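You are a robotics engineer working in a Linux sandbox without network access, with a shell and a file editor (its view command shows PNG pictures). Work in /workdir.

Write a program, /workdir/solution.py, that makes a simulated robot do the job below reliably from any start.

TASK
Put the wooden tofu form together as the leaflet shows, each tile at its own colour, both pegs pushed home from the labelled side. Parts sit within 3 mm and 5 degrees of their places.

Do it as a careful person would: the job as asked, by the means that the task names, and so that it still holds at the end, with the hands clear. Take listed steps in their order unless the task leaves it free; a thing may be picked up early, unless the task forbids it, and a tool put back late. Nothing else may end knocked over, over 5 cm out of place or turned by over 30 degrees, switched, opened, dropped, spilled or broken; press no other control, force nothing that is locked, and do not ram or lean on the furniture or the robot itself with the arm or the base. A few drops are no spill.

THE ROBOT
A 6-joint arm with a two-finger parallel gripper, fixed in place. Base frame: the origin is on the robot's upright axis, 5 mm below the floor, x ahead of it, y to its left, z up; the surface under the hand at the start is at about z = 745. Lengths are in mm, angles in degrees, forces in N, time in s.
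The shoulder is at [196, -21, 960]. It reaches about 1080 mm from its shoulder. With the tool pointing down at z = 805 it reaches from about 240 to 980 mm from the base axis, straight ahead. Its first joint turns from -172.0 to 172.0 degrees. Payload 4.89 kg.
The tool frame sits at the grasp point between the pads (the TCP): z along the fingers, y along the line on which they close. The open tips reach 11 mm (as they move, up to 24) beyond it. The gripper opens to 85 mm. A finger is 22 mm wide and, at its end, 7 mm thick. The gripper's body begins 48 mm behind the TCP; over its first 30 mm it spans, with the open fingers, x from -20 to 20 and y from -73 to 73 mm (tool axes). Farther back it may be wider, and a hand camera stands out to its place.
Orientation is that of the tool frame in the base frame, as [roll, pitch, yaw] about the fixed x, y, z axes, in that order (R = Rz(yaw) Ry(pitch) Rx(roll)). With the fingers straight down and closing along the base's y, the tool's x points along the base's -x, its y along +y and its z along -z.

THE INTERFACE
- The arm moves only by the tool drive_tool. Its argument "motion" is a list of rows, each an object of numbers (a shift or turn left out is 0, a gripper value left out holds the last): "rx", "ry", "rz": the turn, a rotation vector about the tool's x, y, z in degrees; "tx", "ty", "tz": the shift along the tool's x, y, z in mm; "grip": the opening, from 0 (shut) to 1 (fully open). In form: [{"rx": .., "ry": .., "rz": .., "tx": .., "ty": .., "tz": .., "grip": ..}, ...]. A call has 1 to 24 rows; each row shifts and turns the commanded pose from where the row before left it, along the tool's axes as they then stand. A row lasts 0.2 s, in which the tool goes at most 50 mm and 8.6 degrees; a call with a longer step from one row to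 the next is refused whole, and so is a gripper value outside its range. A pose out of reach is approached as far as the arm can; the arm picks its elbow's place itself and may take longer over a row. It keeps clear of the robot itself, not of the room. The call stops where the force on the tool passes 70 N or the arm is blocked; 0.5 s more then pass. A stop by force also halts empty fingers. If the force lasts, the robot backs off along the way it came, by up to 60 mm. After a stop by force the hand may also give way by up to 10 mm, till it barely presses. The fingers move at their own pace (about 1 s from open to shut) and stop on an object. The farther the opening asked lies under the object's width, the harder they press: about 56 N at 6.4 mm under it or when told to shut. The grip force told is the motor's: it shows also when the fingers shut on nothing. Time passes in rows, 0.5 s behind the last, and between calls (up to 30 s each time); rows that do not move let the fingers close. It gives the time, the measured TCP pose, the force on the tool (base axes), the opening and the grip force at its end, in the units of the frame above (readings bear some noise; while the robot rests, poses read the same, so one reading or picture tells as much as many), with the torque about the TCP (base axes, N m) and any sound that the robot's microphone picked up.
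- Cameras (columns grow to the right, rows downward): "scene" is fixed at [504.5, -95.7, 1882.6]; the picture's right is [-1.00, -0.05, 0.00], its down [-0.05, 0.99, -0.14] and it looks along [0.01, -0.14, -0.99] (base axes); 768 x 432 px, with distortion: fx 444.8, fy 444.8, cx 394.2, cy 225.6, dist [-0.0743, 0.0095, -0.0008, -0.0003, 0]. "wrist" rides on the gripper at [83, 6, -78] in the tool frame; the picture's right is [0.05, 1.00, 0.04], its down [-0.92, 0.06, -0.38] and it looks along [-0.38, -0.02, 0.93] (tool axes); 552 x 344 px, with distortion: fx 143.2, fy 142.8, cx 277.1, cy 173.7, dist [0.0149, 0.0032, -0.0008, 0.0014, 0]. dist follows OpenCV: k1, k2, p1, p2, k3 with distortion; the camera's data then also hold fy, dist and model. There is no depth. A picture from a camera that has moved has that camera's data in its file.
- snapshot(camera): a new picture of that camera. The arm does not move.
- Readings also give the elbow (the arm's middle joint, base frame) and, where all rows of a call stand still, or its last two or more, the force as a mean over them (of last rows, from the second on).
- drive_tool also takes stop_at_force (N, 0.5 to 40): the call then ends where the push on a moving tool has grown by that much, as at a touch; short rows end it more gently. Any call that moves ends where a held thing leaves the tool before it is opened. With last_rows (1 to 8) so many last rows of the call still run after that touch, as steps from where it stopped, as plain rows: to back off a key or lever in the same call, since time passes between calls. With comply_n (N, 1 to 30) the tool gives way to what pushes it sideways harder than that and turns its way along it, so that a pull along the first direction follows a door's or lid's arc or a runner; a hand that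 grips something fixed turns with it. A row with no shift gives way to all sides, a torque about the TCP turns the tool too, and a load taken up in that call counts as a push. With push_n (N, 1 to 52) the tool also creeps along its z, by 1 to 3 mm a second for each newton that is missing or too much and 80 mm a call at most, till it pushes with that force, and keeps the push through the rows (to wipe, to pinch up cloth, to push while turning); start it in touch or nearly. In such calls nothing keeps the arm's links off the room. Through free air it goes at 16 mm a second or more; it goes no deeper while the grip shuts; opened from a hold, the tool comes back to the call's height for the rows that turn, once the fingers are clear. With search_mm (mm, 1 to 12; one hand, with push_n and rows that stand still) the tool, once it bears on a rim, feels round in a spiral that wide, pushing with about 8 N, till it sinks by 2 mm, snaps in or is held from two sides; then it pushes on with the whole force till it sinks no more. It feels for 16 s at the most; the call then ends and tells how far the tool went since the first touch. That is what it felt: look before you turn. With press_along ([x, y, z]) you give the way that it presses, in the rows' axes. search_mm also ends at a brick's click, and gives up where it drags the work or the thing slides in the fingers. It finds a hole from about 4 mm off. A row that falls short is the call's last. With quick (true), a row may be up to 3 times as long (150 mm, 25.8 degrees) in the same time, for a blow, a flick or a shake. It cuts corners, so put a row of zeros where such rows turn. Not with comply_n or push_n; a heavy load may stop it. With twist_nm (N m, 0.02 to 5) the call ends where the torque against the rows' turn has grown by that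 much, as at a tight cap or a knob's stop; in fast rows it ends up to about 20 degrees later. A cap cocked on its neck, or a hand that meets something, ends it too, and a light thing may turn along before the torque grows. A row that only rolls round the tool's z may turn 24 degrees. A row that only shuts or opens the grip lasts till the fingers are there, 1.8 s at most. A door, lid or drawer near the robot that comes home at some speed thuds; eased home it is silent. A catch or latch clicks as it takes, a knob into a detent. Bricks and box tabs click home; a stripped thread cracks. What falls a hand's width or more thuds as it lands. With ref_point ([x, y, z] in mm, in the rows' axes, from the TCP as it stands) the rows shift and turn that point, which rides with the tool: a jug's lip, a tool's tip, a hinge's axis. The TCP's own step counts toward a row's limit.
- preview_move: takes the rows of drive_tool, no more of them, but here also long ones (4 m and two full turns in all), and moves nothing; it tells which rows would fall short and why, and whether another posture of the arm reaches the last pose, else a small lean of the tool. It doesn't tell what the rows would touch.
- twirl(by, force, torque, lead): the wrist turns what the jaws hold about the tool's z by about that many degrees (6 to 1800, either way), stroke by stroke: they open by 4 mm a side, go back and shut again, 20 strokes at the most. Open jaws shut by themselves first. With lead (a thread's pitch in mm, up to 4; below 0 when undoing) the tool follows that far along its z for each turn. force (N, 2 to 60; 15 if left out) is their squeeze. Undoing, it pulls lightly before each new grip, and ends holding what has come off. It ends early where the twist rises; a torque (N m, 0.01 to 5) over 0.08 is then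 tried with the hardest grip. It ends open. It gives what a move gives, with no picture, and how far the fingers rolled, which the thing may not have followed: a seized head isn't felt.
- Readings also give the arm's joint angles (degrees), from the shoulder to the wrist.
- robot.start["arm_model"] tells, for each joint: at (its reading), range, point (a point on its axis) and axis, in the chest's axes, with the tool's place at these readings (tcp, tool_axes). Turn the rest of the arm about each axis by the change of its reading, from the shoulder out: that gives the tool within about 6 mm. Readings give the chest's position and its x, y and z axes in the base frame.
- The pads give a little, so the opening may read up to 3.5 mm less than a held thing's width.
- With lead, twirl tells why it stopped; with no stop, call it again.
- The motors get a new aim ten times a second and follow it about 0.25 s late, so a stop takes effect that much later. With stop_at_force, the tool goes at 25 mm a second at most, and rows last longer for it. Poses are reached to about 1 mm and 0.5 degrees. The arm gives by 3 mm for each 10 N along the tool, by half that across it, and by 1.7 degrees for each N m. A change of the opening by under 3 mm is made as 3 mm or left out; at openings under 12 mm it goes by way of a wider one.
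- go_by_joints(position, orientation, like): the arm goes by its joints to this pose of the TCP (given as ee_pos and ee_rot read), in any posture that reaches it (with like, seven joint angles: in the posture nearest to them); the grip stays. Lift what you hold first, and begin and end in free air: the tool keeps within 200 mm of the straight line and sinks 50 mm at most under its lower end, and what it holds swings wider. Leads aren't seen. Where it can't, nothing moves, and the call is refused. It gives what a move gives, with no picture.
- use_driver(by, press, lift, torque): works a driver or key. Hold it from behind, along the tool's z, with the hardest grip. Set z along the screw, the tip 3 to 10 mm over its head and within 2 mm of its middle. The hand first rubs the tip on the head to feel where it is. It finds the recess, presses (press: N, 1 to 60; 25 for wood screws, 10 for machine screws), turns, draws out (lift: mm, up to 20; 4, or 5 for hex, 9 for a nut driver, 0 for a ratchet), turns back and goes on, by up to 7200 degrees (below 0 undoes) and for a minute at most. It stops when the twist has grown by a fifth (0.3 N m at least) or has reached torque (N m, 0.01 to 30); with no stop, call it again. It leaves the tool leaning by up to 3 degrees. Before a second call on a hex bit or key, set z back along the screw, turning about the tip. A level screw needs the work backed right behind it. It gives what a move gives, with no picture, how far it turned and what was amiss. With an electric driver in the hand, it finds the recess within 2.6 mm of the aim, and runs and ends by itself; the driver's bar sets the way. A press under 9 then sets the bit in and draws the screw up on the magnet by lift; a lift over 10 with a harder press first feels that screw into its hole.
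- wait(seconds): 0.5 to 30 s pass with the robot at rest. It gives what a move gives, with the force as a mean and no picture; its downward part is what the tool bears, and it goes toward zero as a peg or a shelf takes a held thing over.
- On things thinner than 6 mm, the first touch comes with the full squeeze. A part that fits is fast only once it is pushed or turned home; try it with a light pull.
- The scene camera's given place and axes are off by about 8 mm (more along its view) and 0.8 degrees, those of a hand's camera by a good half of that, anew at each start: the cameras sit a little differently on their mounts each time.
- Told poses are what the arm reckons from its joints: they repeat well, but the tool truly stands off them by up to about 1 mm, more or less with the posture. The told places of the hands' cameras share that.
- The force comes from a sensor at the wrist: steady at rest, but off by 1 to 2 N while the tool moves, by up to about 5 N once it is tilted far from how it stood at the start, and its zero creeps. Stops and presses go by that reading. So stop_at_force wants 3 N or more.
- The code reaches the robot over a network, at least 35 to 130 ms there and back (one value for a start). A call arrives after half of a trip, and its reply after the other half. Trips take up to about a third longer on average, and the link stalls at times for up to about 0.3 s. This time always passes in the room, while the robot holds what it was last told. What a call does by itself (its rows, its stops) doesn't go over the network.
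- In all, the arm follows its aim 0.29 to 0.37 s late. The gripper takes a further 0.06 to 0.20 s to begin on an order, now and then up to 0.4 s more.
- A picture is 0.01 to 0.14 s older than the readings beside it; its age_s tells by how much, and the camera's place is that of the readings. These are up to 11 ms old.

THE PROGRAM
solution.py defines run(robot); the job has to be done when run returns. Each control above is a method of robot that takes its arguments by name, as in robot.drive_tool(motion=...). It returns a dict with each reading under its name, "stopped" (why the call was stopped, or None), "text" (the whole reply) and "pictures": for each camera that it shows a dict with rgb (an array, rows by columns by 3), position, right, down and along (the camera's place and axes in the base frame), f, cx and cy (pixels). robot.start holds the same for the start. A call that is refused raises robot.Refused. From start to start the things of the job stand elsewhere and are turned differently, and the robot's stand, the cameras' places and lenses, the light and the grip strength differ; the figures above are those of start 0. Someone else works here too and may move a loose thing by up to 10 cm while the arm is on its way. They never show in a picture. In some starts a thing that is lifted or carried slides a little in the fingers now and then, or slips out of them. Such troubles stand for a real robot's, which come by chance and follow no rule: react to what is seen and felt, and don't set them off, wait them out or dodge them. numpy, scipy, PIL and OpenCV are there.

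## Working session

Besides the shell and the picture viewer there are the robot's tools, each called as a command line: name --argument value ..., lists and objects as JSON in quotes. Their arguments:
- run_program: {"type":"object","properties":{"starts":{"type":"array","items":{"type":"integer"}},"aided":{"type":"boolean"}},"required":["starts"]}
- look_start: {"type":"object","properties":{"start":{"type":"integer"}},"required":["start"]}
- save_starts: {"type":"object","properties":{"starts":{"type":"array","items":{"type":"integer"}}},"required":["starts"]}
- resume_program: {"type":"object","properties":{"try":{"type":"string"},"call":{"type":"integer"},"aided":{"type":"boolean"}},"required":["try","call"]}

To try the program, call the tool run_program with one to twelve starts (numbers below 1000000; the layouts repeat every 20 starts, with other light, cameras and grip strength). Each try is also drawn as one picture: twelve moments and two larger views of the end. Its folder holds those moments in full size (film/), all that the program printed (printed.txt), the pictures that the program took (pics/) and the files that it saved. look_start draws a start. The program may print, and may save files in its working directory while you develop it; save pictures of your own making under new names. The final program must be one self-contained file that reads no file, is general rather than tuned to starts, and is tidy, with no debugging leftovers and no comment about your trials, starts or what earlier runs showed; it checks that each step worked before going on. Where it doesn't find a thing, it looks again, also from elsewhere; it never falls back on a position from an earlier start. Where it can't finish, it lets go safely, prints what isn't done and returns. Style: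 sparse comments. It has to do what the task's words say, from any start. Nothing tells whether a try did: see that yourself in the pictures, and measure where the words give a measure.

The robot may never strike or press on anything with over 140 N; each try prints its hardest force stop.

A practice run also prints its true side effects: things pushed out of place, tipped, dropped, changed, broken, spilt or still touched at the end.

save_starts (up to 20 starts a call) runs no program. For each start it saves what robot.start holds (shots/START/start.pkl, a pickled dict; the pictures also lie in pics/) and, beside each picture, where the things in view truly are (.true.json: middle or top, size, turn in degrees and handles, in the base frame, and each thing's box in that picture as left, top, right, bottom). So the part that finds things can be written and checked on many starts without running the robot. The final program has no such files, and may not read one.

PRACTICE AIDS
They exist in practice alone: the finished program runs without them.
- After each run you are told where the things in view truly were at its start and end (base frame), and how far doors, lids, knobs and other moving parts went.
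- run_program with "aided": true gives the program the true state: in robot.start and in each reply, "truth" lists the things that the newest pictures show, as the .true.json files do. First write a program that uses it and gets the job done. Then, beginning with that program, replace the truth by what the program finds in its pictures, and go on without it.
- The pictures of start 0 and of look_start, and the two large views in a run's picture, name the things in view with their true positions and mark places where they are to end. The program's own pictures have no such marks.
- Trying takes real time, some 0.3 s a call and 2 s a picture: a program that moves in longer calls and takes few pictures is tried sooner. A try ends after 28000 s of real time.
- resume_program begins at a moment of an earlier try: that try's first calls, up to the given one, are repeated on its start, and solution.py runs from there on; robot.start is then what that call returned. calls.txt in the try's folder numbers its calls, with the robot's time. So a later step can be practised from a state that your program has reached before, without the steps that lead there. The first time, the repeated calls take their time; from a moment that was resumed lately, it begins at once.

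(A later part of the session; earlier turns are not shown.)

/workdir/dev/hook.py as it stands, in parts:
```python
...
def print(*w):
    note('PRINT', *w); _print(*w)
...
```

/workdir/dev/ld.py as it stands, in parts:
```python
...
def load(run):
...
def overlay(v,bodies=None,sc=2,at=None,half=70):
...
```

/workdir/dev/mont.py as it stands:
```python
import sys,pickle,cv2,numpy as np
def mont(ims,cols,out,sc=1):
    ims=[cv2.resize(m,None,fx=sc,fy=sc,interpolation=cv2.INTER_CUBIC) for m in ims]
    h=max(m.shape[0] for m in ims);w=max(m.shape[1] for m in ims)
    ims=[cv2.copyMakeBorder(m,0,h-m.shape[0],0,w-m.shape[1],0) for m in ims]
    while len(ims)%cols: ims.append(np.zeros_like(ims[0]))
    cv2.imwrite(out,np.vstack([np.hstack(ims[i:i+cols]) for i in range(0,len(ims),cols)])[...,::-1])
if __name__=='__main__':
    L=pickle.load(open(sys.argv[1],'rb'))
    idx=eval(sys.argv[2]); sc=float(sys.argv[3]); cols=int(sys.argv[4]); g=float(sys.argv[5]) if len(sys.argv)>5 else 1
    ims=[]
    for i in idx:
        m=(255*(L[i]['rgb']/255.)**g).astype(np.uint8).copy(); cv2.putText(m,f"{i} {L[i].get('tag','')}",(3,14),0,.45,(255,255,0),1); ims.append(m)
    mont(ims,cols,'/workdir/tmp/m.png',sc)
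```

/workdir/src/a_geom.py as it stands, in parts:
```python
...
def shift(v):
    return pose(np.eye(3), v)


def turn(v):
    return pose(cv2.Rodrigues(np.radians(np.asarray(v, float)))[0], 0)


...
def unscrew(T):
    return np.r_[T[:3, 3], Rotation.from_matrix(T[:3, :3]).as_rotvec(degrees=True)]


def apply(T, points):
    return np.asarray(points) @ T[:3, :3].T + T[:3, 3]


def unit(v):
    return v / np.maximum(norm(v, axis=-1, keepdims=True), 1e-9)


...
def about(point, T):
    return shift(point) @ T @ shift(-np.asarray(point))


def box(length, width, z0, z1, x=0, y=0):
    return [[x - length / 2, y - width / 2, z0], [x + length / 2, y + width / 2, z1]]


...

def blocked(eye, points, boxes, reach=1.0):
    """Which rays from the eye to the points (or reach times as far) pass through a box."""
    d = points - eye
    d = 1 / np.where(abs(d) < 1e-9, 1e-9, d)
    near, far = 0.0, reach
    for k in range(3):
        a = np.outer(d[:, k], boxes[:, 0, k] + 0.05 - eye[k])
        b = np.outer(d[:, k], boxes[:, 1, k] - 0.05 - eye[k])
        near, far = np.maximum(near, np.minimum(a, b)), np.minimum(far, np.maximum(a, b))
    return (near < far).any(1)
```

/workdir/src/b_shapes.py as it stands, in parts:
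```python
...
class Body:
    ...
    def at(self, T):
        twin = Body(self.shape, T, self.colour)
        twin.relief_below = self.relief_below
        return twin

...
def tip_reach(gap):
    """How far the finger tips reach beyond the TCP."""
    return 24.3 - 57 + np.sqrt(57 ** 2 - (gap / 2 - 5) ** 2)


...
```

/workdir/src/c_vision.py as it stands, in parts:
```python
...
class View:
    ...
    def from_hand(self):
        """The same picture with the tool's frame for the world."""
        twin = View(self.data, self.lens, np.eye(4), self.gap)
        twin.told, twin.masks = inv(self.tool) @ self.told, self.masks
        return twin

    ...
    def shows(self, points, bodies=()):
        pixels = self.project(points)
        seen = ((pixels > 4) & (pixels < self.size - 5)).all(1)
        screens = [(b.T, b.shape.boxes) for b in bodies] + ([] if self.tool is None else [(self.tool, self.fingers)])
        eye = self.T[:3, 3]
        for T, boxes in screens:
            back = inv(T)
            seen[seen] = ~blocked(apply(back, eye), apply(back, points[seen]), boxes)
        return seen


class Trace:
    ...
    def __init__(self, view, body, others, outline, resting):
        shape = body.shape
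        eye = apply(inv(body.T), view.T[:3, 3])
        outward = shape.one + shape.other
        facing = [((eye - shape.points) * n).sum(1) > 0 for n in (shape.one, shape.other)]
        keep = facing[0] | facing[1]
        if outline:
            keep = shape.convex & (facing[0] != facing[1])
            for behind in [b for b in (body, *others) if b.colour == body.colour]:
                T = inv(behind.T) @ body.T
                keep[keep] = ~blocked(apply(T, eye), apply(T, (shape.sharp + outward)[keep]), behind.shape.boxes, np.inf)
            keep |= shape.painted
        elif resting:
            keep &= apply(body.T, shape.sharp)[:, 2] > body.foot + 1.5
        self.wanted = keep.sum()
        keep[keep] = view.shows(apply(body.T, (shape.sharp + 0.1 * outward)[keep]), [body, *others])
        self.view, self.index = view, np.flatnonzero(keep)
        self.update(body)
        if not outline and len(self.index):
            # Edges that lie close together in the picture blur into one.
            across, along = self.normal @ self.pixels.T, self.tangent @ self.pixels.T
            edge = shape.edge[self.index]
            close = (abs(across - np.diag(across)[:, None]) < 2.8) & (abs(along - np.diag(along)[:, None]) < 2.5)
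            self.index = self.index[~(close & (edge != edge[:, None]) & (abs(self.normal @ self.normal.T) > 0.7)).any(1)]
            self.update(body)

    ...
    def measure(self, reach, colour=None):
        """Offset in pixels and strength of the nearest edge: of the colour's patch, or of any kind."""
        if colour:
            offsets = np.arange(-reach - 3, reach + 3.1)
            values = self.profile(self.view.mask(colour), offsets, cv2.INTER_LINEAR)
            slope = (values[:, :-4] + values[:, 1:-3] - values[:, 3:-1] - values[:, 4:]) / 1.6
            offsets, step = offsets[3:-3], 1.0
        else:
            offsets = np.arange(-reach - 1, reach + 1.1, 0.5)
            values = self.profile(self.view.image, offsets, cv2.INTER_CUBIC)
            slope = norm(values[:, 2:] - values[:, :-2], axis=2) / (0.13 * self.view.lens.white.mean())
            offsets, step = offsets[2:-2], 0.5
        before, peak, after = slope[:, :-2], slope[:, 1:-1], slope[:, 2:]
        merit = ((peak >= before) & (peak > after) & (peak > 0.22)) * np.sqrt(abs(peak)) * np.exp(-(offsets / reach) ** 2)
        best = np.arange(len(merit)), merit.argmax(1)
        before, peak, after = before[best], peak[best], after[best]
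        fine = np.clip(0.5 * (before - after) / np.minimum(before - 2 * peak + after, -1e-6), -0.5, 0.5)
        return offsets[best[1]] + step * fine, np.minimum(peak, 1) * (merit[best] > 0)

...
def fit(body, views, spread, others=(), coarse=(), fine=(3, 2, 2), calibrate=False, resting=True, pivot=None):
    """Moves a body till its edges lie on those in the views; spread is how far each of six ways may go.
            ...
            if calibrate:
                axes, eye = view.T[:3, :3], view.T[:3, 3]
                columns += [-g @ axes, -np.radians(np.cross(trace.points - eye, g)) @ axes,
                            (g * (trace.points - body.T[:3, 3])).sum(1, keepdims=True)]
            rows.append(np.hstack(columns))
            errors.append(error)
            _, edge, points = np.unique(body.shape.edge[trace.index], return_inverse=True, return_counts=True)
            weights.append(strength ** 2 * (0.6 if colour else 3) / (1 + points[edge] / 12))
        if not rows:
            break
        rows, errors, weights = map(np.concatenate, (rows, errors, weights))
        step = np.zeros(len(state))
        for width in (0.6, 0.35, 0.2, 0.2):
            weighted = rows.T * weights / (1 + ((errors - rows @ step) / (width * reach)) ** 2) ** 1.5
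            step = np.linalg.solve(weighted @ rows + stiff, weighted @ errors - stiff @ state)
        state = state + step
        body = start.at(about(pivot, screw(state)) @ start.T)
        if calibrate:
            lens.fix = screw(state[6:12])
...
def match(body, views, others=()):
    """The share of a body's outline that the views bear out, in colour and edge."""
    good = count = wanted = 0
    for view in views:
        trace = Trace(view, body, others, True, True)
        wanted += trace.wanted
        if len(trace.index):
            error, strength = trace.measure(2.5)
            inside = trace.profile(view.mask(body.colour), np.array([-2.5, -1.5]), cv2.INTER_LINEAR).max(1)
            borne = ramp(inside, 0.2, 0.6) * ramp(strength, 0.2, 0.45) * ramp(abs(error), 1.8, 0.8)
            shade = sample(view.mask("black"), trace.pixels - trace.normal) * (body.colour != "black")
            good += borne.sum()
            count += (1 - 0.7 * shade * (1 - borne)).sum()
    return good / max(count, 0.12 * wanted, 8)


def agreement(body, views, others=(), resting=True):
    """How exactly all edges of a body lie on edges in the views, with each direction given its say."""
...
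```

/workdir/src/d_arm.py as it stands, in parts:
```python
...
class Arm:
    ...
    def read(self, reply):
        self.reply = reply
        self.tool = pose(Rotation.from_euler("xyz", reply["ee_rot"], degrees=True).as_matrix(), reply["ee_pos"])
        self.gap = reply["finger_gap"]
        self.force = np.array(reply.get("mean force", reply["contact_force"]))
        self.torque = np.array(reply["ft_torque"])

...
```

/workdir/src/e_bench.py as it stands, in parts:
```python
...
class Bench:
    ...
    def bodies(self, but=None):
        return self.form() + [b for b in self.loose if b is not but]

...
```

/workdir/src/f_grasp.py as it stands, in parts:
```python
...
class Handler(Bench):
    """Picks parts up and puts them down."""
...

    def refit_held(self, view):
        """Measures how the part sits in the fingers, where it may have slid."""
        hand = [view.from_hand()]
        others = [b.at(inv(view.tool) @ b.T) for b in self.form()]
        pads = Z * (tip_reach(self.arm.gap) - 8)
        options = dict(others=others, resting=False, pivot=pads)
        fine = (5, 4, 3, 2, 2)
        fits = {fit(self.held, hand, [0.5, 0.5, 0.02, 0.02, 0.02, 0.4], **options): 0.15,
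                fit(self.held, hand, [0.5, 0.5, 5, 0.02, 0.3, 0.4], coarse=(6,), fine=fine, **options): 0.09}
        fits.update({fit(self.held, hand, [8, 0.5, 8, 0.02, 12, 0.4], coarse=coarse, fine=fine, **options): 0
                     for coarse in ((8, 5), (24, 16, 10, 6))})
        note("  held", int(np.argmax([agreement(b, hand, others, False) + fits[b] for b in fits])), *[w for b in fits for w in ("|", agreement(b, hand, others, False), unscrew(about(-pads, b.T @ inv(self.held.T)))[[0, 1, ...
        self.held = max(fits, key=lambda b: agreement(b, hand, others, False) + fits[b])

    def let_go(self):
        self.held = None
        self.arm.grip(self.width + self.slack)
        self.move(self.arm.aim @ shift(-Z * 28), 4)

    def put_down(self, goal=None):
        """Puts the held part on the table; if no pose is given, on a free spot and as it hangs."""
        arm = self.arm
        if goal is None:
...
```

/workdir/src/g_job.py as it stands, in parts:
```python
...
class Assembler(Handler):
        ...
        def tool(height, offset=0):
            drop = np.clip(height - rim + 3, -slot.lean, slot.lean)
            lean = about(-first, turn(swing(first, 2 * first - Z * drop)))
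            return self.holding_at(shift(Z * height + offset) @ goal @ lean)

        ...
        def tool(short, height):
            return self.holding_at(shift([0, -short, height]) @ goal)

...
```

```bash
cd /workdir && awk '/press block$/{c++} c==1' runs/014_start1/notes.txt | grep " held " | cut -c1-230 | head -12; grep -v "preview" runs/014_start7/notes.txt | awk '/green tile$/{c++} c==1 || c==2' | cut -c1-200 | head -14; head -8 runs/014_start7/notes.txt; grep -c preview runs/014_start*/notes.txt; awk '/cross board$/{c++} c==3' runs/014_start1/notes.txt | grep -v " base " | cut -c1-200 | head -50
```

```text
899s p103   held 0 | 0.68 [-0.02 0.15 0. -0. -0.12] | 0.67 [-0.13 0.15 0.2 -0.03 -0.13] | 0.67 [-0.14 0.14 0.22 -0.17 -0.13] | 0.21 [ 4.82 -0. 4.79 -0.39 -0.02]
905s p104   held 0 | 0.30 [-0.1 0.05 0. -0. -0.01] | 0.31 [-0. -0. -0. 0. -0.] | 0.31 [-0. -0. -0. 0. -0.] | 0.31 [-0. -0. -0. 0. -0.]
947s p105   held 0 | 0.46 [ 0.78 0.48 0. 0. -0.04] | 0.27 [ 0. 0. 0. -0. 0.] | 0.27 [ 0. 0. 0. -0. 0.] | 0.27 [ 0. 0. 0. -0. 0.]
987s p106   held 0 | 0.49 [ 0.87 0.25 0. 0. -0.03] | 0.38 [-0. -0. -0. -0. -0.] | 0.38 [-0. -0. -0. -0. -0.] | 0.38 [-0. -0. -0. -0. -0.]
1008s p107   held 0 | 0.53 [ 0.52 0.01 0. -0. 0.07] | 0.41 [-0. -0. -0. 0. 0.] | 0.41 [-0. -0. -0. 0. 0.] | 0.41 [-0. -0. -0. 0. 0.]
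1037s p108   held 0 | 0.54 [-0.03 0.01 0. -0. 0.02] | 0.54 [-0. -0. 0. -0. 0.] | 0.54 [-0. -0. 0. -0. 0.] | 0.54 [-0. -0. 0. -0. 0.]
1077s p109   held 0 | 0.47 [ 0.44 -0.03 0. 0. -0.06] | 0.41 [-0. 0. 0. -0. -0.] | 0.41 [-0. 0. 0. -0. -0.] | 0.41 [-0. 0. 0. -0. -0.]
1100s p110   held 0 | 0.55 [-0.42 0.06 -0. -0. 0.01] | 0.47 [ 0. -0. -0. 0. -0.] | 0.47 [ 0. -0. -0. 0. -0.] | 0.47 [ 0. -0. -0. 0. -0.]
1127s p111   held 0 | 0.50 [ 0.21 -0.01 0. 0. 0.08] | 0.51 [-0. -0. -0. -0. 0.] | 0.51 [-0. -0. -0. -0. 0.] | 0.51 [-0. -0. -0. -0. 0.]
1155s p112   held 0 | 0.57 [-0.12 0.02 0. -0. 0.07] | 0.56 [-0. 0. 0. -0. 0.] | 0.56 [-0. 0. 0. -0. 0.] | 0.56 [-0. 0. 0. -0. 0.]
286s p59 green tile
295s p61   seen 0.97 [ 0. -0. 1.] 10.74 -0.21 [vs truth [ 0.29 -0.31 1.24] y0.9 t11/9]
295s p61   detour 1.18 67.11 [ 2.08 0. 22.15 -179.61 -0. 11.77] [(10.0), (7.0)] [0. 0. 1.] [ -45.33 -712.17 738.35]
313s p62   pre-grasp 1.00 [vs truth [ 0.46 -0.33 0.36] y0.3 t9/9]
317s p62   at grasp [ 0.71 -0.09 -2.34 -0.25 0.18 0. ]
320s p62   gap 51.10 51.11 92.50 [0.11 0.89 7.95]
326s p63   held 0 | 0.85 [-0.19 0.04 0. 0. -0.13] | 0.85 [-0.25 0.06 0.16 0. -0.14] | 0.87 [-0.52 0.1 0.5 -0. -0.14] | 0.87 [-0.51 0.1 0.49 0.01 -0.14]
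337s p63   put down 1.34 [ 0. -0. 1.] 0.21 [0.5 0.6 0.9]
341s p63 green tile
348s p65   seen 1.00 [ 0. -0. 1.] 0.00 2.90 [vs truth [1.78 0.05 2.98] y-0.3 t0/0]
348s p65   plan 2.22 67.11 [ 0. 0. 22.05] 0.00
364s p66   pre-grasp 0.99 [vs truth [ 0.49 -0.75 -0.21] y-0.4 t0/0]
368s p66   at grasp [ 0.48 0.17 -0.18 -0.1 -0.3 -0.17]
370s p66   gap 51.10 51.11 91.00 [0.24 0.17 1.48]
14s p4 base -27.71 0.78 2.72
68s p22 calibrated 0.25 0 339.75 734.35 [-1.06 6.15 0.55 -0.62 0.78 -0.67] -43.12
81s p27 base -43.12 0.78 2.75
134s p45 calibrated 0.92 5 305.59 737.75 [ 0.65 5.55 0.29 -0.59 -0.03 0.33] -45.63
134s p45 stock ba99 si98 si96 cr96 cr93 cr87 cr91 bl98 bl99 bl100 pe100 pe100 ti96 ti96 ti99
134s p45 mould side
151s p47   seen 0.98 [0. 0. 1.] 0.00 8.73 [vs truth [ 0.65 -0.48 -0.17] y-0.0 t0/0]
151s p47   plan 0.03 26.54 [ 0. 0. 55.91] 0.00
runs/014_start1/notes.txt:0
runs/014_start10/notes.txt:0
runs/014_start2/notes.txt:0
runs/014_start3/notes.txt:0
runs/014_start5/notes.txt:0
runs/014_start7/notes.txt:194
587s p79 cross board
593s p81   seen 0.96 [-0. 0. 1.] 0.00 7.05 [vs truth [-0.39 0.09 0.05] y-0.4 t0/0]
593s p81   plan 2.34 25.30 [46.55 0. 44.76] 0.00
606s p82   pre-grasp 0.96 [vs truth [-0.41 0.27 0.14] y-0.5 t0/0]
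610s p82   at grasp [ 0.05 -0.66 -0.16 -0.1 -0.1 -0.06]
612s p82   gap 9.20 9.30 45.20 [-0.24 0.15 -0.15]
622s p83   held 1 | 0.68 [-0.21 0.24 -0. -0. 0.16] | 0.78 [-0.04 0.2 1.51 -0.01 0.22] | 0.78 [ 0.22 0.16 0.16 -4.26 0.04] | 0.67 [-0.05 0.29 -8.42 -9.12 0.03]
628s p84   held 0 | 0.79 [ 0.02 -0.1 -0. -0. 0.03] | 0.81 [ 0.04 -0.1 -0.09 -0.02 0.04] | 0.89 [ 0.32 -0.08 -1.13 -3.28 -0.08] | 0.89 [ 0.33 -0.08 -1.14 -3.32 -0.08]
631s p84   aligned [ 0.17 0.03 46.33] [ 0.29 0.23 50.98] [0. 0.]
636s p84   feel 0 [ 0.45 0.27 27.05] [ 0.57 0.45 31.6 ] [-0.2 0.5 1.5] [ 0.01 -0.08 0. ]
639s p84   aligned [-0.03 0.1 29.02] [-0.11 0.33 34.15] [-0.27 0.24]
640s p84   feel 1 [-0.24 0.27 26.74] [-0.32 0.49 31.78] [ 0.6 -0.2 0.1] [ 0.05 0.04 -0.03]
645s p84   aligned [-0.13 -0.57 30.4 ] [-0.3 -0.4 34.76] [ 0.04 -0.51]
646s p84   feel 2 [-0.26 -0.19 26.73] [-0.43 -0.03 30.98] [-0.6 0.1 0.5] [ 0.04 -0.11 0. ]
648s p85   held 0 | 0.80 [ 0.03 -0.02 -0. 0. 0.01] | 0.84 [ 0.04 -0.07 -0.2 -0.02 0.07] | 0.88 [ 0.23 -0.06 -1.05 -2.72 -0.03] | 0.88 [ 0.24 -0.03 -1.07 -2.79 -0.05]
650s p85   aligned [ 0.55 0.27 28.24] [ 0.56 0.52 33.47] [0.38 0.49]
651s p85   feel 3 [ 0.54 -0.2 26.47] [ 0.55 0.04 31.6 ] [-0.8 0.5 -0.1] [ 0.08 -0.07 0.01]
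656s p85   aligned [-0.44 -0.36 29.87] [-0.62 -0.17 34.52] [-0.71 -0.13]
657s p85   feel 4 [-0.71 0.3 26.39] [-0.89 0.49 30.95] [-0.3 0.2 1.3] [-0.04 -0.12 -0.02]
662s p85   aligned [ 0.42 -0.68 28.77] [ 0.62 -0.48 33.42] [ 0.68 -0.43]
664s p85   feel 5 [ 0.64 -0.37 26.4 ] [ 0.74 -0.18 30.95] [-2.9 1.6 0.3] [ 0.09 -0.01 0.04]
665s p86   held 0 | 0.82 [ 0.05 -0.06 -0. 0. 0.03] | 0.84 [ 0.06 -0.06 -0.23 -0.01 0.04] | 0.88 [ 0.19 -0.1 -0.82 -2.09 0.01] | 0.88 [ 0.19 -0.1 -0.82 -2.09 0. ]
667s p86   aligned [-0.16 0.64 29.75] [-0.12 0.79 33.92] [-0.23 0.85]
669s p86   feel 6 [ 0.2 0.77 25.55] [ 0.25 0.93 29.72] [ 0.3 0.1 -0.2] [-0.01 0.06 -0.02]
673s p86   aligned [-0.5 -1.33 27.79] [-0.56 -1.12 32.64] [-0.44 -0.84]
675s p86   feel 7 [-0.83 -0.88 26.42] [-0.79 -0.68 31.17] [ 0.7 -0.4 0.5] [ 0.08 0.07 -0.02]
681s p86   aligned [ 0.56 0.15 28.92] [ 0.79 0.35 33.67] [0.96 0.35]
683s p86   feel 8 [ 0.69 0.21 26.12] [ 0.93 0.42 30.87] [-1.9 2.1 1.2] [0.15 0.08 0.03]
685s p87   held 0 | 0.78 [ 0.02 -0.06 -0. 0. -0.05] | 0.81 [ 0.07 -0.03 -0.25 -0.02 -0.06] | 0.83 [ 0.3 -0.06 -1.17 -3. -0.17] | 0.83 [ 0.29 -0.07 -1.15 -2.93 -0.16]
691s p87   aligned [-1.13 0.26 46.47] [-1.22 0.45 51.03] [-1. 0.41]
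694s p87   feel 9 [-0.58 0.41 32.57] [-0.87 0.59 37.13] [ 0.7 -1.3 -0.3] [ 0. -0.05 -0.1 ]
699s p87   aligned [ 0.31 -1.33 35.55] [ 0.42 -1.13 40.21] [ 0.48 -1.03]
701s p87   feel 10 [ 0.46 -0.82 35.48] [ 0.57 -0.63 40.03] [-0.9 1.5 -0.3] [-0.08 0. 0.05]
705s p87   aligned [ 0.33 1.02 37.51] [ 0.44 1.23 42.36] [0.36 1.14]
708s p87   feel 11 [ 0.34 1.45 25.61] [ 0.45 1.66 30.46] [ 0. -0.2 -0.7] [ 0.08 0. -0.02]
709s p88   held 0 | 0.77 [ 0.01 0.01 -0. 0. 0.02] | 0.80 [ 0.02 0.02 -0.34 -0.01 0.02] | 0.85 [ 0.21 0.05 -1.15 -2.72 -0.04] | 0.85 [ 0.22 0.05 -1.16 -2.77 -0.04]
713s p88   aligned [-0.83 -0.76 28.03] [-1.07 -0.5 33.37] [-1.08 -0.62]
715s p88   feel 12 [-0.8 -0.59 26.15] [-0.95 -0.35 31.39] [ 0.4 -0.2 -0.4] [-0.05 -0.06 -0.02]
720s p88   aligned [ 1.06 -0.24 29.32] [ 1.2 -0.02 34.27] [ 1.27 -0.28]
722s p88   feel 13 [ 0.98 -0.16 26.04] [ 1.22 0.05 30.89] [-3. 2.5 1.2] [0.19 0.06 0.05]
728s p88   aligned [-0.8 0.87 29. ] [-0.95 1.1 34.04] [-0.77 1.1 ]
730s p88   feel 14 [-1.48 1.31 26.2 ] [-1.53 1.54 31.24] [ 2.3 -2.1 0. ] [-0.09 -0.09 -0.14]
731s p89   held 0 | 0.78 [ 0.01 0.18 -0. 0. 0.12] | 0.84 [ 0.03 0.21 -0.33 -0.03 0.1 ] | 0.88 [ 0.28 0.14 -1.38 -3.33 0.08] | 0.88 [ 0.28 0.14 -1.38 -3.31 0.08]
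733s p89   aligned [-0.44 -1.59 28.21] [-0.3 -1.37 33.25] [-0.18 -1.38]
735s p89   feel 15 [-0.54 -1.31 26.36] [-0.41 -1.14 30.73] [-0.7 -0.1 -0.1] [ 0.01 -0.13 -0.02]
742s p89   aligned [ 1.51 0.68 28.77] [ 1.36 0.88 33.52] [1.1 0.93]
744s p89   feel 16 [ 1.5 0.62 26.07] [ 1.15 0.83 30.83] [-1.1 1.4 0.2] [-0.04 -0.01 0.06]
752s p89   aligned [-2.29 -0.57 28.1 ] [-2.05 -0.35 33.15] [-1.48 0.06]
754s p89   feel 17 [-2.29 -0.39 25.94] [-2.06 -0.18 30.8 ] [ 0.8 -0.2 0.2] [ 0. -0.01 -0.08]
756s p90   held 0 | 0.79 [ 0.04 -0.03 -0. 0. 0.05] | 0.83 [ 0.01 -0.01 -0.36 -0.02 0.03] | 0.89 [ 0.22 -0.02 -1.26 -3.01 -0. ] | 0.89 [ 0.22 -0.01 -1.25 -2.97 -0.01]
```

```bash
cd /workdir && cat > dev/crop.py <<'E'
# usage: crop.py RUN i j ... : crops round the held part / TCP
exec(open('/workdir/dev/ld.py').read().split("if __name__")[0])
V=load(sys.argv[1]);sc=int(os.environ.get('SC',4));H=int(os.environ.get('H',60))
mont([overlay(V[int(i)],[] if os.environ.get('RAW') else None,sc,apply(V[int(i)].tool,Z*35),H) for i in sys.argv[2:]],int(os.environ.get('C',3)),'/workdir/tmp/o.png',1)
E
python3 dev/crop.py 014_start1 103 104 113
```

```text
(no output)
```

View /workdir/tmp/o.png

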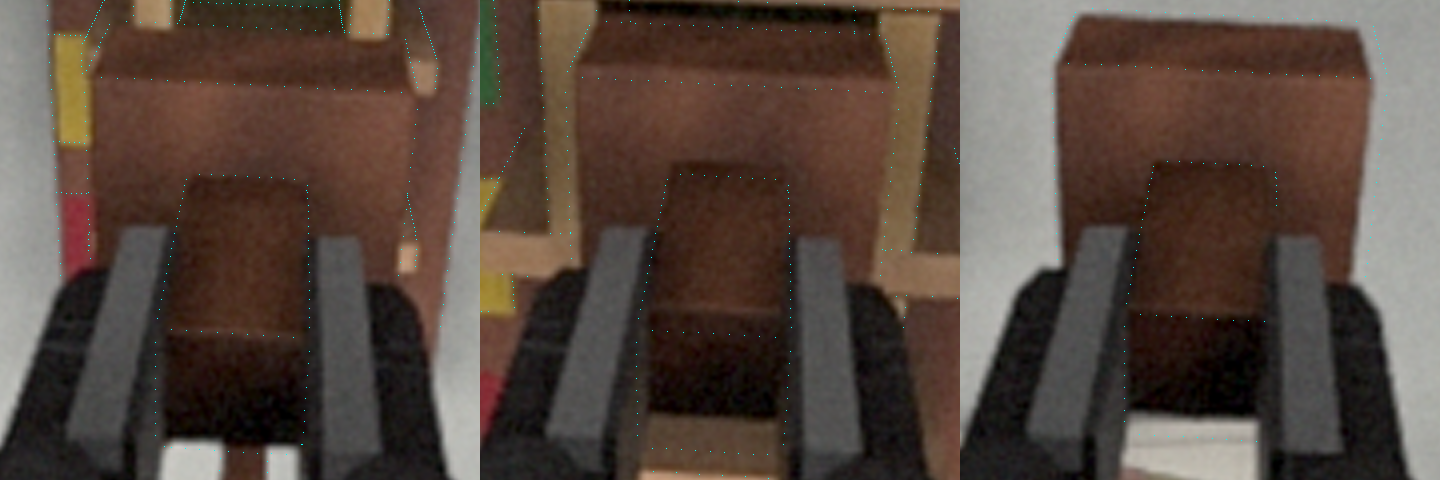

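```bash
cd /workdir && cat > dev/held.py <<'E'
import re,glob,sys
import numpy as np
np.set_printoptions(suppress=True,precision=1,linewidth=170)
for run in sys.argv[1:]:
  for f in sorted(glob.glob(f'runs/{run}_start*/notes.txt')):
    cur='';n=0
    for l in open(f):
        m=re.match(r'(\d+)s p(\d+) (\w.*)',l)
        if m and not m.group(3).startswith(('stock','PRINT','stopped','SOUND')): cur=m.group(3);n=0
        if ' held ' in l and '|' in l:
            P=l.split('|')[1:];a=[float(p.split()[0]) for p in P];v=[np.array(re.search(r'\[(.*)\]',p).group(1).split(),float) for p in P]
            i=int(l.split('held')[1].split()[0]);j=int(np.argmax(a))
            if j!=i and a[j]-a[i]>0.025 and abs(v[j]-v[i]).max()>1.2 and n<3: n+=1;print(f[5:16],l.split()[1],cur,i,a[i],v[i],j,a[j],v[j])
E
python3 dev/held.py 012 014; grep -c "feel" runs/014_start*/notes.txt
```

```text
012_start11 p45 green tile 0 0.84 [-1.3 -0.  -0.   0.  -0.1] 1 0.9 [-0.6  0.3 -1.4  0.1 -0.2]
012_start11 p52 red tile 1 0.88 [-0.2  0.1  2.5  0.2  0.1] 2 0.94 [-0.2  0.1  2.4  1.6  0.2]
012_start11 p53 red tile 0 0.8 [ 0.1 -0.   0.   0.   0. ] 2 0.88 [ 0.2  0.2 -0.2  1.3 -0. ]
012_start11 p59 yellow tile 0 0.84 [-0.6  0.1 -0.   0.   0.2] 2 0.91 [-0.2  0.3 -0.9  1.3  0.2]
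012_start11 p60 yellow tile 0 0.83 [-0.1  0.  -0.   0.   0.2] 2 0.94 [ 0.6  0.2 -1.2  1.5  0.2]
012_start3/ p66 cross board 0 0.83 [-0.2 -0.2 -0.   0.   0.1] 2 0.89 [ 0.6 -0.2 -2.6 -0.4  0.1]
012_start35 p126 yellow tile 1 0.65 [-0.  -0.1  1.4 -0.  -0. ] 2 0.69 [ 0.5 -0.   0.9 -4.2 -0.2]
012_start35 p127 yellow tile 0 0.59 [ 0.1 -0.  -0.  -0.   0. ] 3 0.64 [ 1.   0.1 -0.8 -2.9 -0.1]
012_start35 p134 cross board 0 0.63 [-0.1  0.1 -0.  -0.   0. ] 2 0.69 [ 1.   0.  -1.7  1.2 -0.1]
012_start35 p147 cross board 0 0.84 [-0.1  0.2 -0.   0.   0.2] 2 0.9 [0.2 0.2 0.  2.  0.1]
012_start35 p148 cross board 0 0.89 [-0.   0.1 -0.   0.   0. ] 2 0.95 [ 0.7  0.  -0.5  1.2 -0. ]
012_start35 p161 press block 0 0.58 [-0.1 -0.   0.  -0.   0. ] 2 0.62 [ 0.5 -0.1 -0.6 -1.3  0. ]
012_start35 p191 locking peg 0 0.71 [ 0.1  0.   0.  -0.  -0. ] 3 0.78 [-1.8  0.   2.2 -1.4  0.1]
012_start35 p201 locking peg 0 0.34 [0.  0.1 0.  0.  0.1] 2 0.43 [ 13.5  -0.4 -16.8  12.1   0.2]
012_start35 p202 locking peg 0 0.35 [0.  0.2 0.  0.  0.1] 2 0.41 [ 13.9  -0.5 -17.3  10.9   0.1]
012_start35 p204 locking peg 0 0.4 [0.1 0.  0.  0.  0.1] 2 0.47 [ 13.6  -0.7 -17.9  12.    0.1]
012_start5/ p117 locking peg 0 0.79 [ 0.4 -0.1  0.  -0.   0.1] 2 0.83 [-0.1 -0.   0.6 -2.   0.2]
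012_start5/ p118 locking peg 0 0.78 [ 0.1 -0.1  0.  -0.   0.1] 2 0.82 [-0.7 -0.   0.8 -1.8  0.1]
012_start5/ p119 locking peg 0 0.57 [ 0.1 -0.1 -0.  -0.   0. ] 2 0.69 [ 4.4 -0.6 -4.7  2.9 -0.1]
012_start5/ p126 locking peg 0 0.75 [ 0.5  0.1  0.  -0.   0.2] 2 0.81 [ 0.6  0.1  0.1 -1.7  0.2]
012_start5/ p127 locking peg 0 0.82 [ 0.2 -0.1  0.  -0.   0.2] 2 0.85 [ 0.1 -0.1  0.1 -1.5  0.2]
012_start5/ p128 locking peg 0 0.79 [ 0.1 -0.   0.  -0.   0.1] 2 0.82 [-0.5  0.   0.5 -1.5  0.1]
012_start7/ p85 yellow tile 0 0.8 [ 0.   0.1 -0.  -0.  -0.1] 2 0.91 [ 0.8 -0.1 -0.5 -1.2 -0.1]
012_start7/ p99 cross board 0 0.73 [-0.1  0.1 -0.  -0.  -0.1] 2 0.81 [ 0.5 -0.1 -1.4  0.4 -0.1]
012_start7/ p126 press block 0 0.74 [ 0.  -0.  -0.   0.   0.1] 3 0.78 [ 0.9  0.1 -0.9 -1.4 -0. ]
012_start8/ p109 press block 1 0.76 [ 0.2  0.1  4.2  0.1 -0. ] 2 0.81 [ 0.   0.1  4.5  1.9 -0. ]
012_start8/ p127 locking peg 0 0.85 [-0.1  0.4  0.   0.   0. ] 2 0.9 [-1.2  0.4  1.6  2.3  0. ]
012_start8/ p128 locking peg 0 0.81 [ 0.1  0.  -0.   0.  -0.2] 2 0.89 [-1.2  0.   1.4  2.1 -0.1]
012_start8/ p130 locking peg 0 0.84 [0.  0.1 0.  0.  0.2] 2 0.89 [-0.8  0.1  1.1  2.7 -0.1]
012_start8/ p139 locking peg 0 0.69 [-0.1  0.2 -0.  -0.  -0. ] 2 0.72 [-2.2  0.   2.7  0.6  0. ]
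012_start9/ p87 cross board 0 0.88 [ 0.   0.2 -0.   0.   0.2] 2 0.93 [-0.4  0.2  0.7  1.5  0.2]
012_start9/ p133 locking peg 0 0.79 [-0.6  0.1 -0.  -0.   0.1] 2 0.85 [-1.2  0.1  1.  -1.3  0.1]
012_start9/ p134 locking peg 0 0.72 [-0.   0.1  0.  -0.  -0. ] 2 0.75 [-1.  -0.   1.4 -0.6 -0. ]
014_start1/ p47 green tile 0 0.71 [ 0.2 -0.  -0.  -0.   0.1] 2 0.77 [ 0.6  0.  -0.7 -1.6 -0.1]
014_start1/ p77 cross board 0 0.72 [ 0.1  0.   0.   0.  -0. ] 2 0.77 [-0.8  0.  -0.8  2.   0. ]
014_start1/ p84 cross board 0 0.79 [ 0.  -0.1 -0.  -0.   0. ] 2 0.89 [ 0.3 -0.1 -1.1 -3.3 -0.1]
014_start1/ p85 cross board 0 0.8 [ 0. -0. -0.  0.  0.] 2 0.88 [ 0.2 -0.1 -1.1 -2.7 -0. ]
014_start1/ p86 cross board 0 0.82 [ 0.1 -0.1 -0.   0.   0. ] 2 0.88 [ 0.2 -0.1 -0.8 -2.1  0. ]
014_start1/ p97 cross board 0 0.84 [ 0.   0.1 -0.   0.   0. ] 2 0.89 [0.  0.1 0.2 1.5 0.1]
014_start2/ p81 cross board 0 0.86 [ 0.4 -0.1 -0.   0.   0.1] 2 0.95 [ 1.5 -0.  -2.5 -2.1  0.1]
014_start2/ p87 cross board 0 0.75 [-0.  0. -0.  0. -0.] 2 0.82 [ 7.9 -0.1  0.2 -2.1 -0.2]
014_start2/ p88 cross board 1 0.83 [ 0.3  0.1 -0.5  0.1  0.1] 3 0.9 [ 1.5 -0.1 -2.1 -1.2  0.2]
014_start3/ p79 cross board 0 0.85 [ 0.1 -0.1 -0.   0.  -0. ] 2 0.91 [ 0.1 -0.1  0.2  1.7 -0.1]
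014_start3/ p87 cross board 1 0.88 [-0.1 -0.1 -1.5 -0.   0. ] 2 0.94 [ 0.4 -0.1  1.2  1.1  0. ]
014_start7/ p68 green tile 0 0.86 [-0.1  0.  -0.   0.  -0.1] 2 0.94 [ 0.2 -0.  -0.7  1.3 -0.1]
014_start7/ p69 green tile 0 0.82 [ 0.2  0.  -0.  -0.  -0. ] 2 0.88 [ 0.6 -0.1 -1.1  1.5 -0. ]
014_start7/ p84 yellow tile 0 0.93 [-0.2  0.  -0.   0.  -0. ] 2 0.97 [-0.   0.  -0.7  1.3  0. ]
014_start7/ p113 cross board 0 0.9 [-0.2  0.1 -0.   0.  -0. ] 2 0.94 [-0.4  0.1  0.3  1.5 -0.1]
runs/014_start1/notes.txt:59
runs/014_start10/notes.txt:7
runs/014_start2/notes.txt:12
runs/014_start3/notes.txt:14
runs/014_start5/notes.txt:12
runs/014_start7/notes.txt:12
```

```bash
cd /workdir
cp -r src tmp/src_014
python3 - <<'E'
import re
def sub(f,a,b,n=1):
    s=open(f).read(); assert s.count(a)>=1,(f,a); open(f,'w').write(s.replace(a,b))
sub('src/a_geom.py','''def blocked(eye, points, boxes, reach=1.0):
    """Which rays from the eye to the points (or reach times as far) pass through a box."""''','''def first_hit(eye, points, boxes):
    """Where the rays from the eye through the points first meet a box; 1 is at the point."""''')
sub('src/a_geom.py','near, far = 0.0, reach','near, far = 0.0, np.inf')
sub('src/a_geom.py','return (near < far).any(1)','return np.where(near < far, near, np.inf).min(1)')
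sub('src/c_vision.py','seen[seen] = ~blocked(apply(back, eye), apply(back, points[seen]), boxes)','seen[seen] = first_hit(apply(back, eye), apply(back, points[seen]), boxes) >= 1')
sub('src/c_vision.py','''            for behind in [b for b in (body, *others) if b.colour == body.colour]:
                T = inv(behind.T) @ body.T
                keep[keep] = ~blocked(apply(T, eye), apply(T, (shape.sharp + outward)[keep]), behind.shape.boxes, np.inf)
''','''            keep[keep] = first_hit(eye, (shape.sharp + outward)[keep], shape.boxes) == np.inf
''')
sub('src/c_vision.py','''        if not outline and len(self.index):
''','''        if outline:
            beside = apply(body.T, (shape.sharp + outward)[keep])
            hits = [first_hit(apply(inv(b.T), view.T[:3, 3]), apply(inv(b.T), beside), b.shape.boxes) for b in others]
            behind = np.argmin([np.full(len(beside), np.inf)] + hits, 0)
            self.blends = np.array([False] + [b.colour == body.colour for b in others])[behind]
        elif len(self.index):
''')
sub('src/c_vision.py','''            slope = (values[:, :-4] + values[:, 1:-3] - values[:, 3:-1] - values[:, 4:]) / 1.6
''','''            slope = (values[:, :-4] + values[:, 1:-3] - values[:, 3:-1] - values[:, 4:]) / 1.6 * ~self.blends[:, None]
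''')
sub('src/c_vision.py','''        if not rows:
            break
''','''        if not rows:
            continue
''')
sub('src/c_vision.py','count += (1 - 0.7 * shade * (1 - borne)).sum()','count += (1 - 0.7 * np.maximum(shade, trace.blends) * (1 - borne)).sum()')
s=open('src/f_grasp.py').read()
a=s.index('    def refit_held'); b=s.index('    def let_go')
s=s[:a]+'''    def refit_held(self, view):
        """Measures how the part sits in the fingers, where its weight may have made it slide or tip."""
        hand, held = [view.from_hand()], self.held
        others = [b.at(inv(view.tool) @ b.T) for b in self.form()]
        pads = Z * (tip_reach(view.gap) - 8)
        down = unit(-view.tool[2, :3] * [1, 0, 1])
        lever = np.cross(held.centre - pads, down)[1]
        options = dict(others=others, resting=False, pivot=pads)
        fits = {fit(held, hand, [0.5, 0.5, 0.02, 0.02, 0.02, 0.4], **options): 0.16}
        for drop in (3, 4.5, 6, 8, 10.5):
            slips = [(shift(down * drop), [0.3, 0.5, 1, 0.02, 0.2, 0.4])]
            if abs(lever) > 15:
                slips.append((about(pads, turn(Y * np.degrees(drop / lever))), [0.3, 0.5, 0.2, 0.02, 2, 0.4]))
            for slip, spread in slips:
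                part = fit(held.at(slip @ held.T), hand, spread, **options)
                fits[part] = 0.11 * ((part.centre - held.centre) @ down > 2)
        for coarse in ((8, 5), (24, 16, 10, 6)):
            fits[fit(held, hand, [8, 0.5, 8, 0.02, 12, 0.4], coarse=coarse, fine=(5, 4, 3, 2, 2), **options)] = 0
        self.held = max(fits, key=lambda b: agreement(b, hand, others, False) + fits[b])
        note("  held", fits[self.held], agreement(next(iter(fits)), hand, others, False), agreement(self.held, hand, others, False), unscrew(about(-pads, self.held.T @ inv(held.T)))[[0, 1, 2, 4, 5]])

'''+s[b:]
open('src/f_grasp.py','w').write(s)
E
grep -n "blocked" src/*.py dev/*.py | head
cat > dev/t6.py <<'E'
# offline in-hand refit over logs
exec(open('/workdir/dev/ld.py').read().split("if __name__")[0])
out=[]
def note(*w): out[:]=w
for run in sys.argv[1:]:
    V=load(run);n=0;t=time.time()
    for i,v in enumerate(V):
        if v.held is None: n=0;continue
        n+=1
        if n>3: continue
        h=Handler.__new__(Handler);h.held=v.held
        form=[b for b in v.bodies if norm(b.centre-v.bodies[0].centre)<150];h.form=lambda:form
        h.refit_held(v);v.masks=None
        if out[1]!=0.16 or out[3]<0.6: print(run,i,v.held.kind,n,out[1],'%.2f %.2f'%(out[2],out[3]),out[4].round(1),flush=True)
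    del V
E
(python3 dev/t6.py 014_start1/ 014_start2 014_start3 014_start5 014_start7 014_start10 012_start11 > tmp/a.txt 2>&1 &) ; time python3 dev/t6.py 012_start3/ 012_start35 012_start5 012_start7 012_start8 012_start9 > tmp/b.txt 2>&1; sleep 10; cat tmp/a.txt tmp/b.txt
```

```text
Traceback (most recent call last):
  File "/workdir/dev/t6.py", line 6, in <module>
    V=load(run);n=0;t=time.time()
  File "<string>", line 9, in load
NotADirectoryError: [Errno 20] Not a directory: '/workdir/runs/014_start1/calls.txt/log.pkl'
Traceback (most recent call last):
  File "/workdir/dev/t6.py", line 6, in <module>
    V=load(run);n=0;t=time.time()
  File "<string>", line 9, in load
NotADirectoryError: [Errno 20] Not a directory: '/workdir/runs/012_start3/calls.txt/log.pkl'
real	0m0.405s
user	0m0.347s
sys	0m0.053s
```

```bash
cd /workdir && (python3 dev/t6.py 014_start1 014_start2 014_start3 014_start5 014_start7 014_start10 012_start11 > tmp/a.txt 2>&1 &) ; time python3 dev/t6.py 012_start3 012_start35 012_start5 012_start7 012_start8 012_start9 > tmp/b.txt 2>&1; sleep 20; cat tmp/a.txt tmp/b.txt
```

```text
014_start1 55 tile 3 0.11 0.29 0.80 [ 0.1  0.2  5.3 -0.   0.1]
014_start1 69 cross 1 0.11 0.67 0.82 [ 0.3  0.   4.7 -0.   0.1]
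014_start1 83 cross 1 0.11 0.68 0.78 [ 0.2  0.1  0.  -4.4  0. ]
014_start1 104 block 2 0.11 0.30 0.74 [ 0.1 -0.   4.2  0.  -0. ]
014_start1 105 block 3 0.11 0.46 0.64 [ 0.2  0.   4.1  0.  -0. ]
014_start1 141 block 1 0.16 0.60 0.60 [-0.3 -0.1 -0.  -0.  -0.1]
014_start1 143 block 3 0.16 0.60 0.60 [ 1.1  0.3  0.  -0.   0. ]
014_start2 88 cross 2 0 0.69 0.90 [ 1.5 -0.1 -2.2 -1.3  0.1]
014_start2 94 block 1 0.16 0.60 0.60 [-0.3  0.  -0.  -0.  -0. ]
014_start3 34 side 2 0.11 0.67 0.90 [ 0.  -0.   2.7  0.1 -0. ]
014_start3 50 tile 2 0.11 0.40 0.89 [ 0.  -0.1  4.4 -0.   0. ]
014_start3 86 cross 1 0 0.71 0.90 [-0.3 -0.1 -1.5  0.5  0. ]
014_start3 87 cross 2 0.11 0.79 0.84 [ 0.5 -0.   0.  -2.8 -0. ]
014_start10 26 side 1 0.11 0.70 0.83 [-0.1 -0.1  3.2 -0.   0.1]
014_start10 28 side 3 0.11 0.72 0.89 [ 0.4  0.   3.   0.1 -0. ]
012_start11 38 side 1 0.11 0.59 0.89 [ 0.1  0.1  3.7 -0.   0. ]
012_start11 52 tile 1 0.11 0.71 0.88 [-0.3  0.   2.8  0.1  0.1]
012_start3 38 side 1 0.11 0.63 0.88 [-0.4 -0.2  4.7  0.2  0. ]
012_start3 83 cross 1 0 0.75 0.91 [-0.4 -0.1 -0.2  1.5 -0.1]
012_start35 126 tile 1 0.11 0.54 0.60 [-0.2 -0.1  2.2 -0.   0. ]
012_start35 127 tile 2 0.16 0.59 0.59 [ 0.1 -0.  -0.  -0.   0. ]
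012_start35 161 block 1 0.16 0.58 0.58 [-0.1 -0.   0.  -0.   0. ]
012_start35 168 block 1 0.11 0.25 0.66 [-0.4  0.3  7.3 -0.   0. ]
012_start35 175 block 1 0.16 0.58 0.58 [-0.2  0.2 -0.  -0.  -0. ]
012_start35 199 peg 1 0.16 0.46 0.46 [-0.3  0.3 -0.  -0.  -0.1]
012_start35 200 peg 2 0.16 0.51 0.51 [0.3 0.1 0.  0.  0. ]
012_start35 201 peg 3 0.16 0.34 0.34 [0.  0.1 0.  0.  0.1]
012_start8 101 block 1 0.11 0.52 0.82 [ 0.2  0.3  4.5  0.  -0. ]
012_start8 109 block 2 0.11 0.51 0.76 [ 0.1  0.1  4.4  0.  -0. ]
012_start8 120 bar 1 0.11 0.65 0.75 [-0.4  0.3  0.1  3.6 -0. ]
real	0m25.371s
user	0m23.966s
sys	0m1.147s
```

```bash
cd /workdir && grep -h " p8[5-8] " runs/014_start2/notes.txt | grep -v " base \| held " | cut -c1-160; echo; grep -h " p8[4-7] " runs/014_start3/notes.txt | grep -v " base \| held " | cut -c1-160; H=120 SC=3 C=2 python3 dev/crop.py 014_start3 86 87
```

```text
653s p85   seen 0.82 [0. 0. 1.] 0.00 8.18 [vs truth [-0.08 0.56 -0.7 ] y0.1 t0/0]
653s p85   plan 2.12 26.50 [50.74 0. 47.39] 0.00
668s p86   pre-grasp 0.98 [vs truth [-0.21 0.51 -0.64] y-0.2 t0/0]
672s p86   at grasp [-0.53 -0.56 -0.94 0. -0.1 -0.2 ]
674s p86   gap 10.40 10.50 36.30 [-0.66 -0.07 0.81]
694s p88   aligned [-0.23 0.9 51.17] [-0.44 0.73 55.86] [0. 0.]
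699s p88   feel 0 [-0.62 0.4 27.8 ] [-0.72 0.21 32.71] [-1. 0.1 1. ] [-0.02 -0.17 0.04]
705s p88   aligned [-0.33 0.51 30.66] [-0.43 0.31 35.68] [-0.27 0.24]
708s p88   feel 1 [-0.56 0.41 20.7 ] [-0.67 0.39 18.91] [-1.1 -0.3 0.4] [ 0.01 -0.18 0.03]
712s p88   seated [-0.67 -0.3 0.3 ] [-0.78 -0.31 -0.06] [-1.1 0.3 3.9] [ 0.06 -0.07 0.02]

661s p84   seen 0.99 [ 0. -0. 1.] 0.00 7.50 [vs truth [-0.78 0.79 0.03] y-0.4 t0/0]
661s p84   plan 2.16 25.70 [-47.93 0. 45.63] 0.00
671s p85   pre-grasp 1.00 [vs truth [-0.78 0.71 0.06] y-0.4 t0/0]
675s p85   at grasp [ 0.21 0.15 -0.14 0.1 -0.1 0.11]
677s p85   gap 9.60 9.70 66.20 [-0.55 0.38 0.29]
698s p87   aligned [ 0.02 0.34 48.39] [-0.21 0.13 53.28] [0. 0.]
703s p87   feel 0 [-0.01 -0.25 21.12] [-0.24 -0.45 25.91] [0.5 0.4 0.2] [-0.08 0.06 -0.01]
709s p87   aligned [-0.12 0.51 23.79] [ 0.15 0.3 28.68] [-0.27 0.24]
712s p87   feel 1 [-0.03 0.36 17.89] [ 0.24 0.29 15.17] [-0.4 0.9 0.3] [-0.16 -0.06 0.01]
715s p87   seated [-0.14 0.02 2.37] [0.13 0.02 2.29] [ 0.3 0.3 -0.1] [-0.07 0. 0. ]
```

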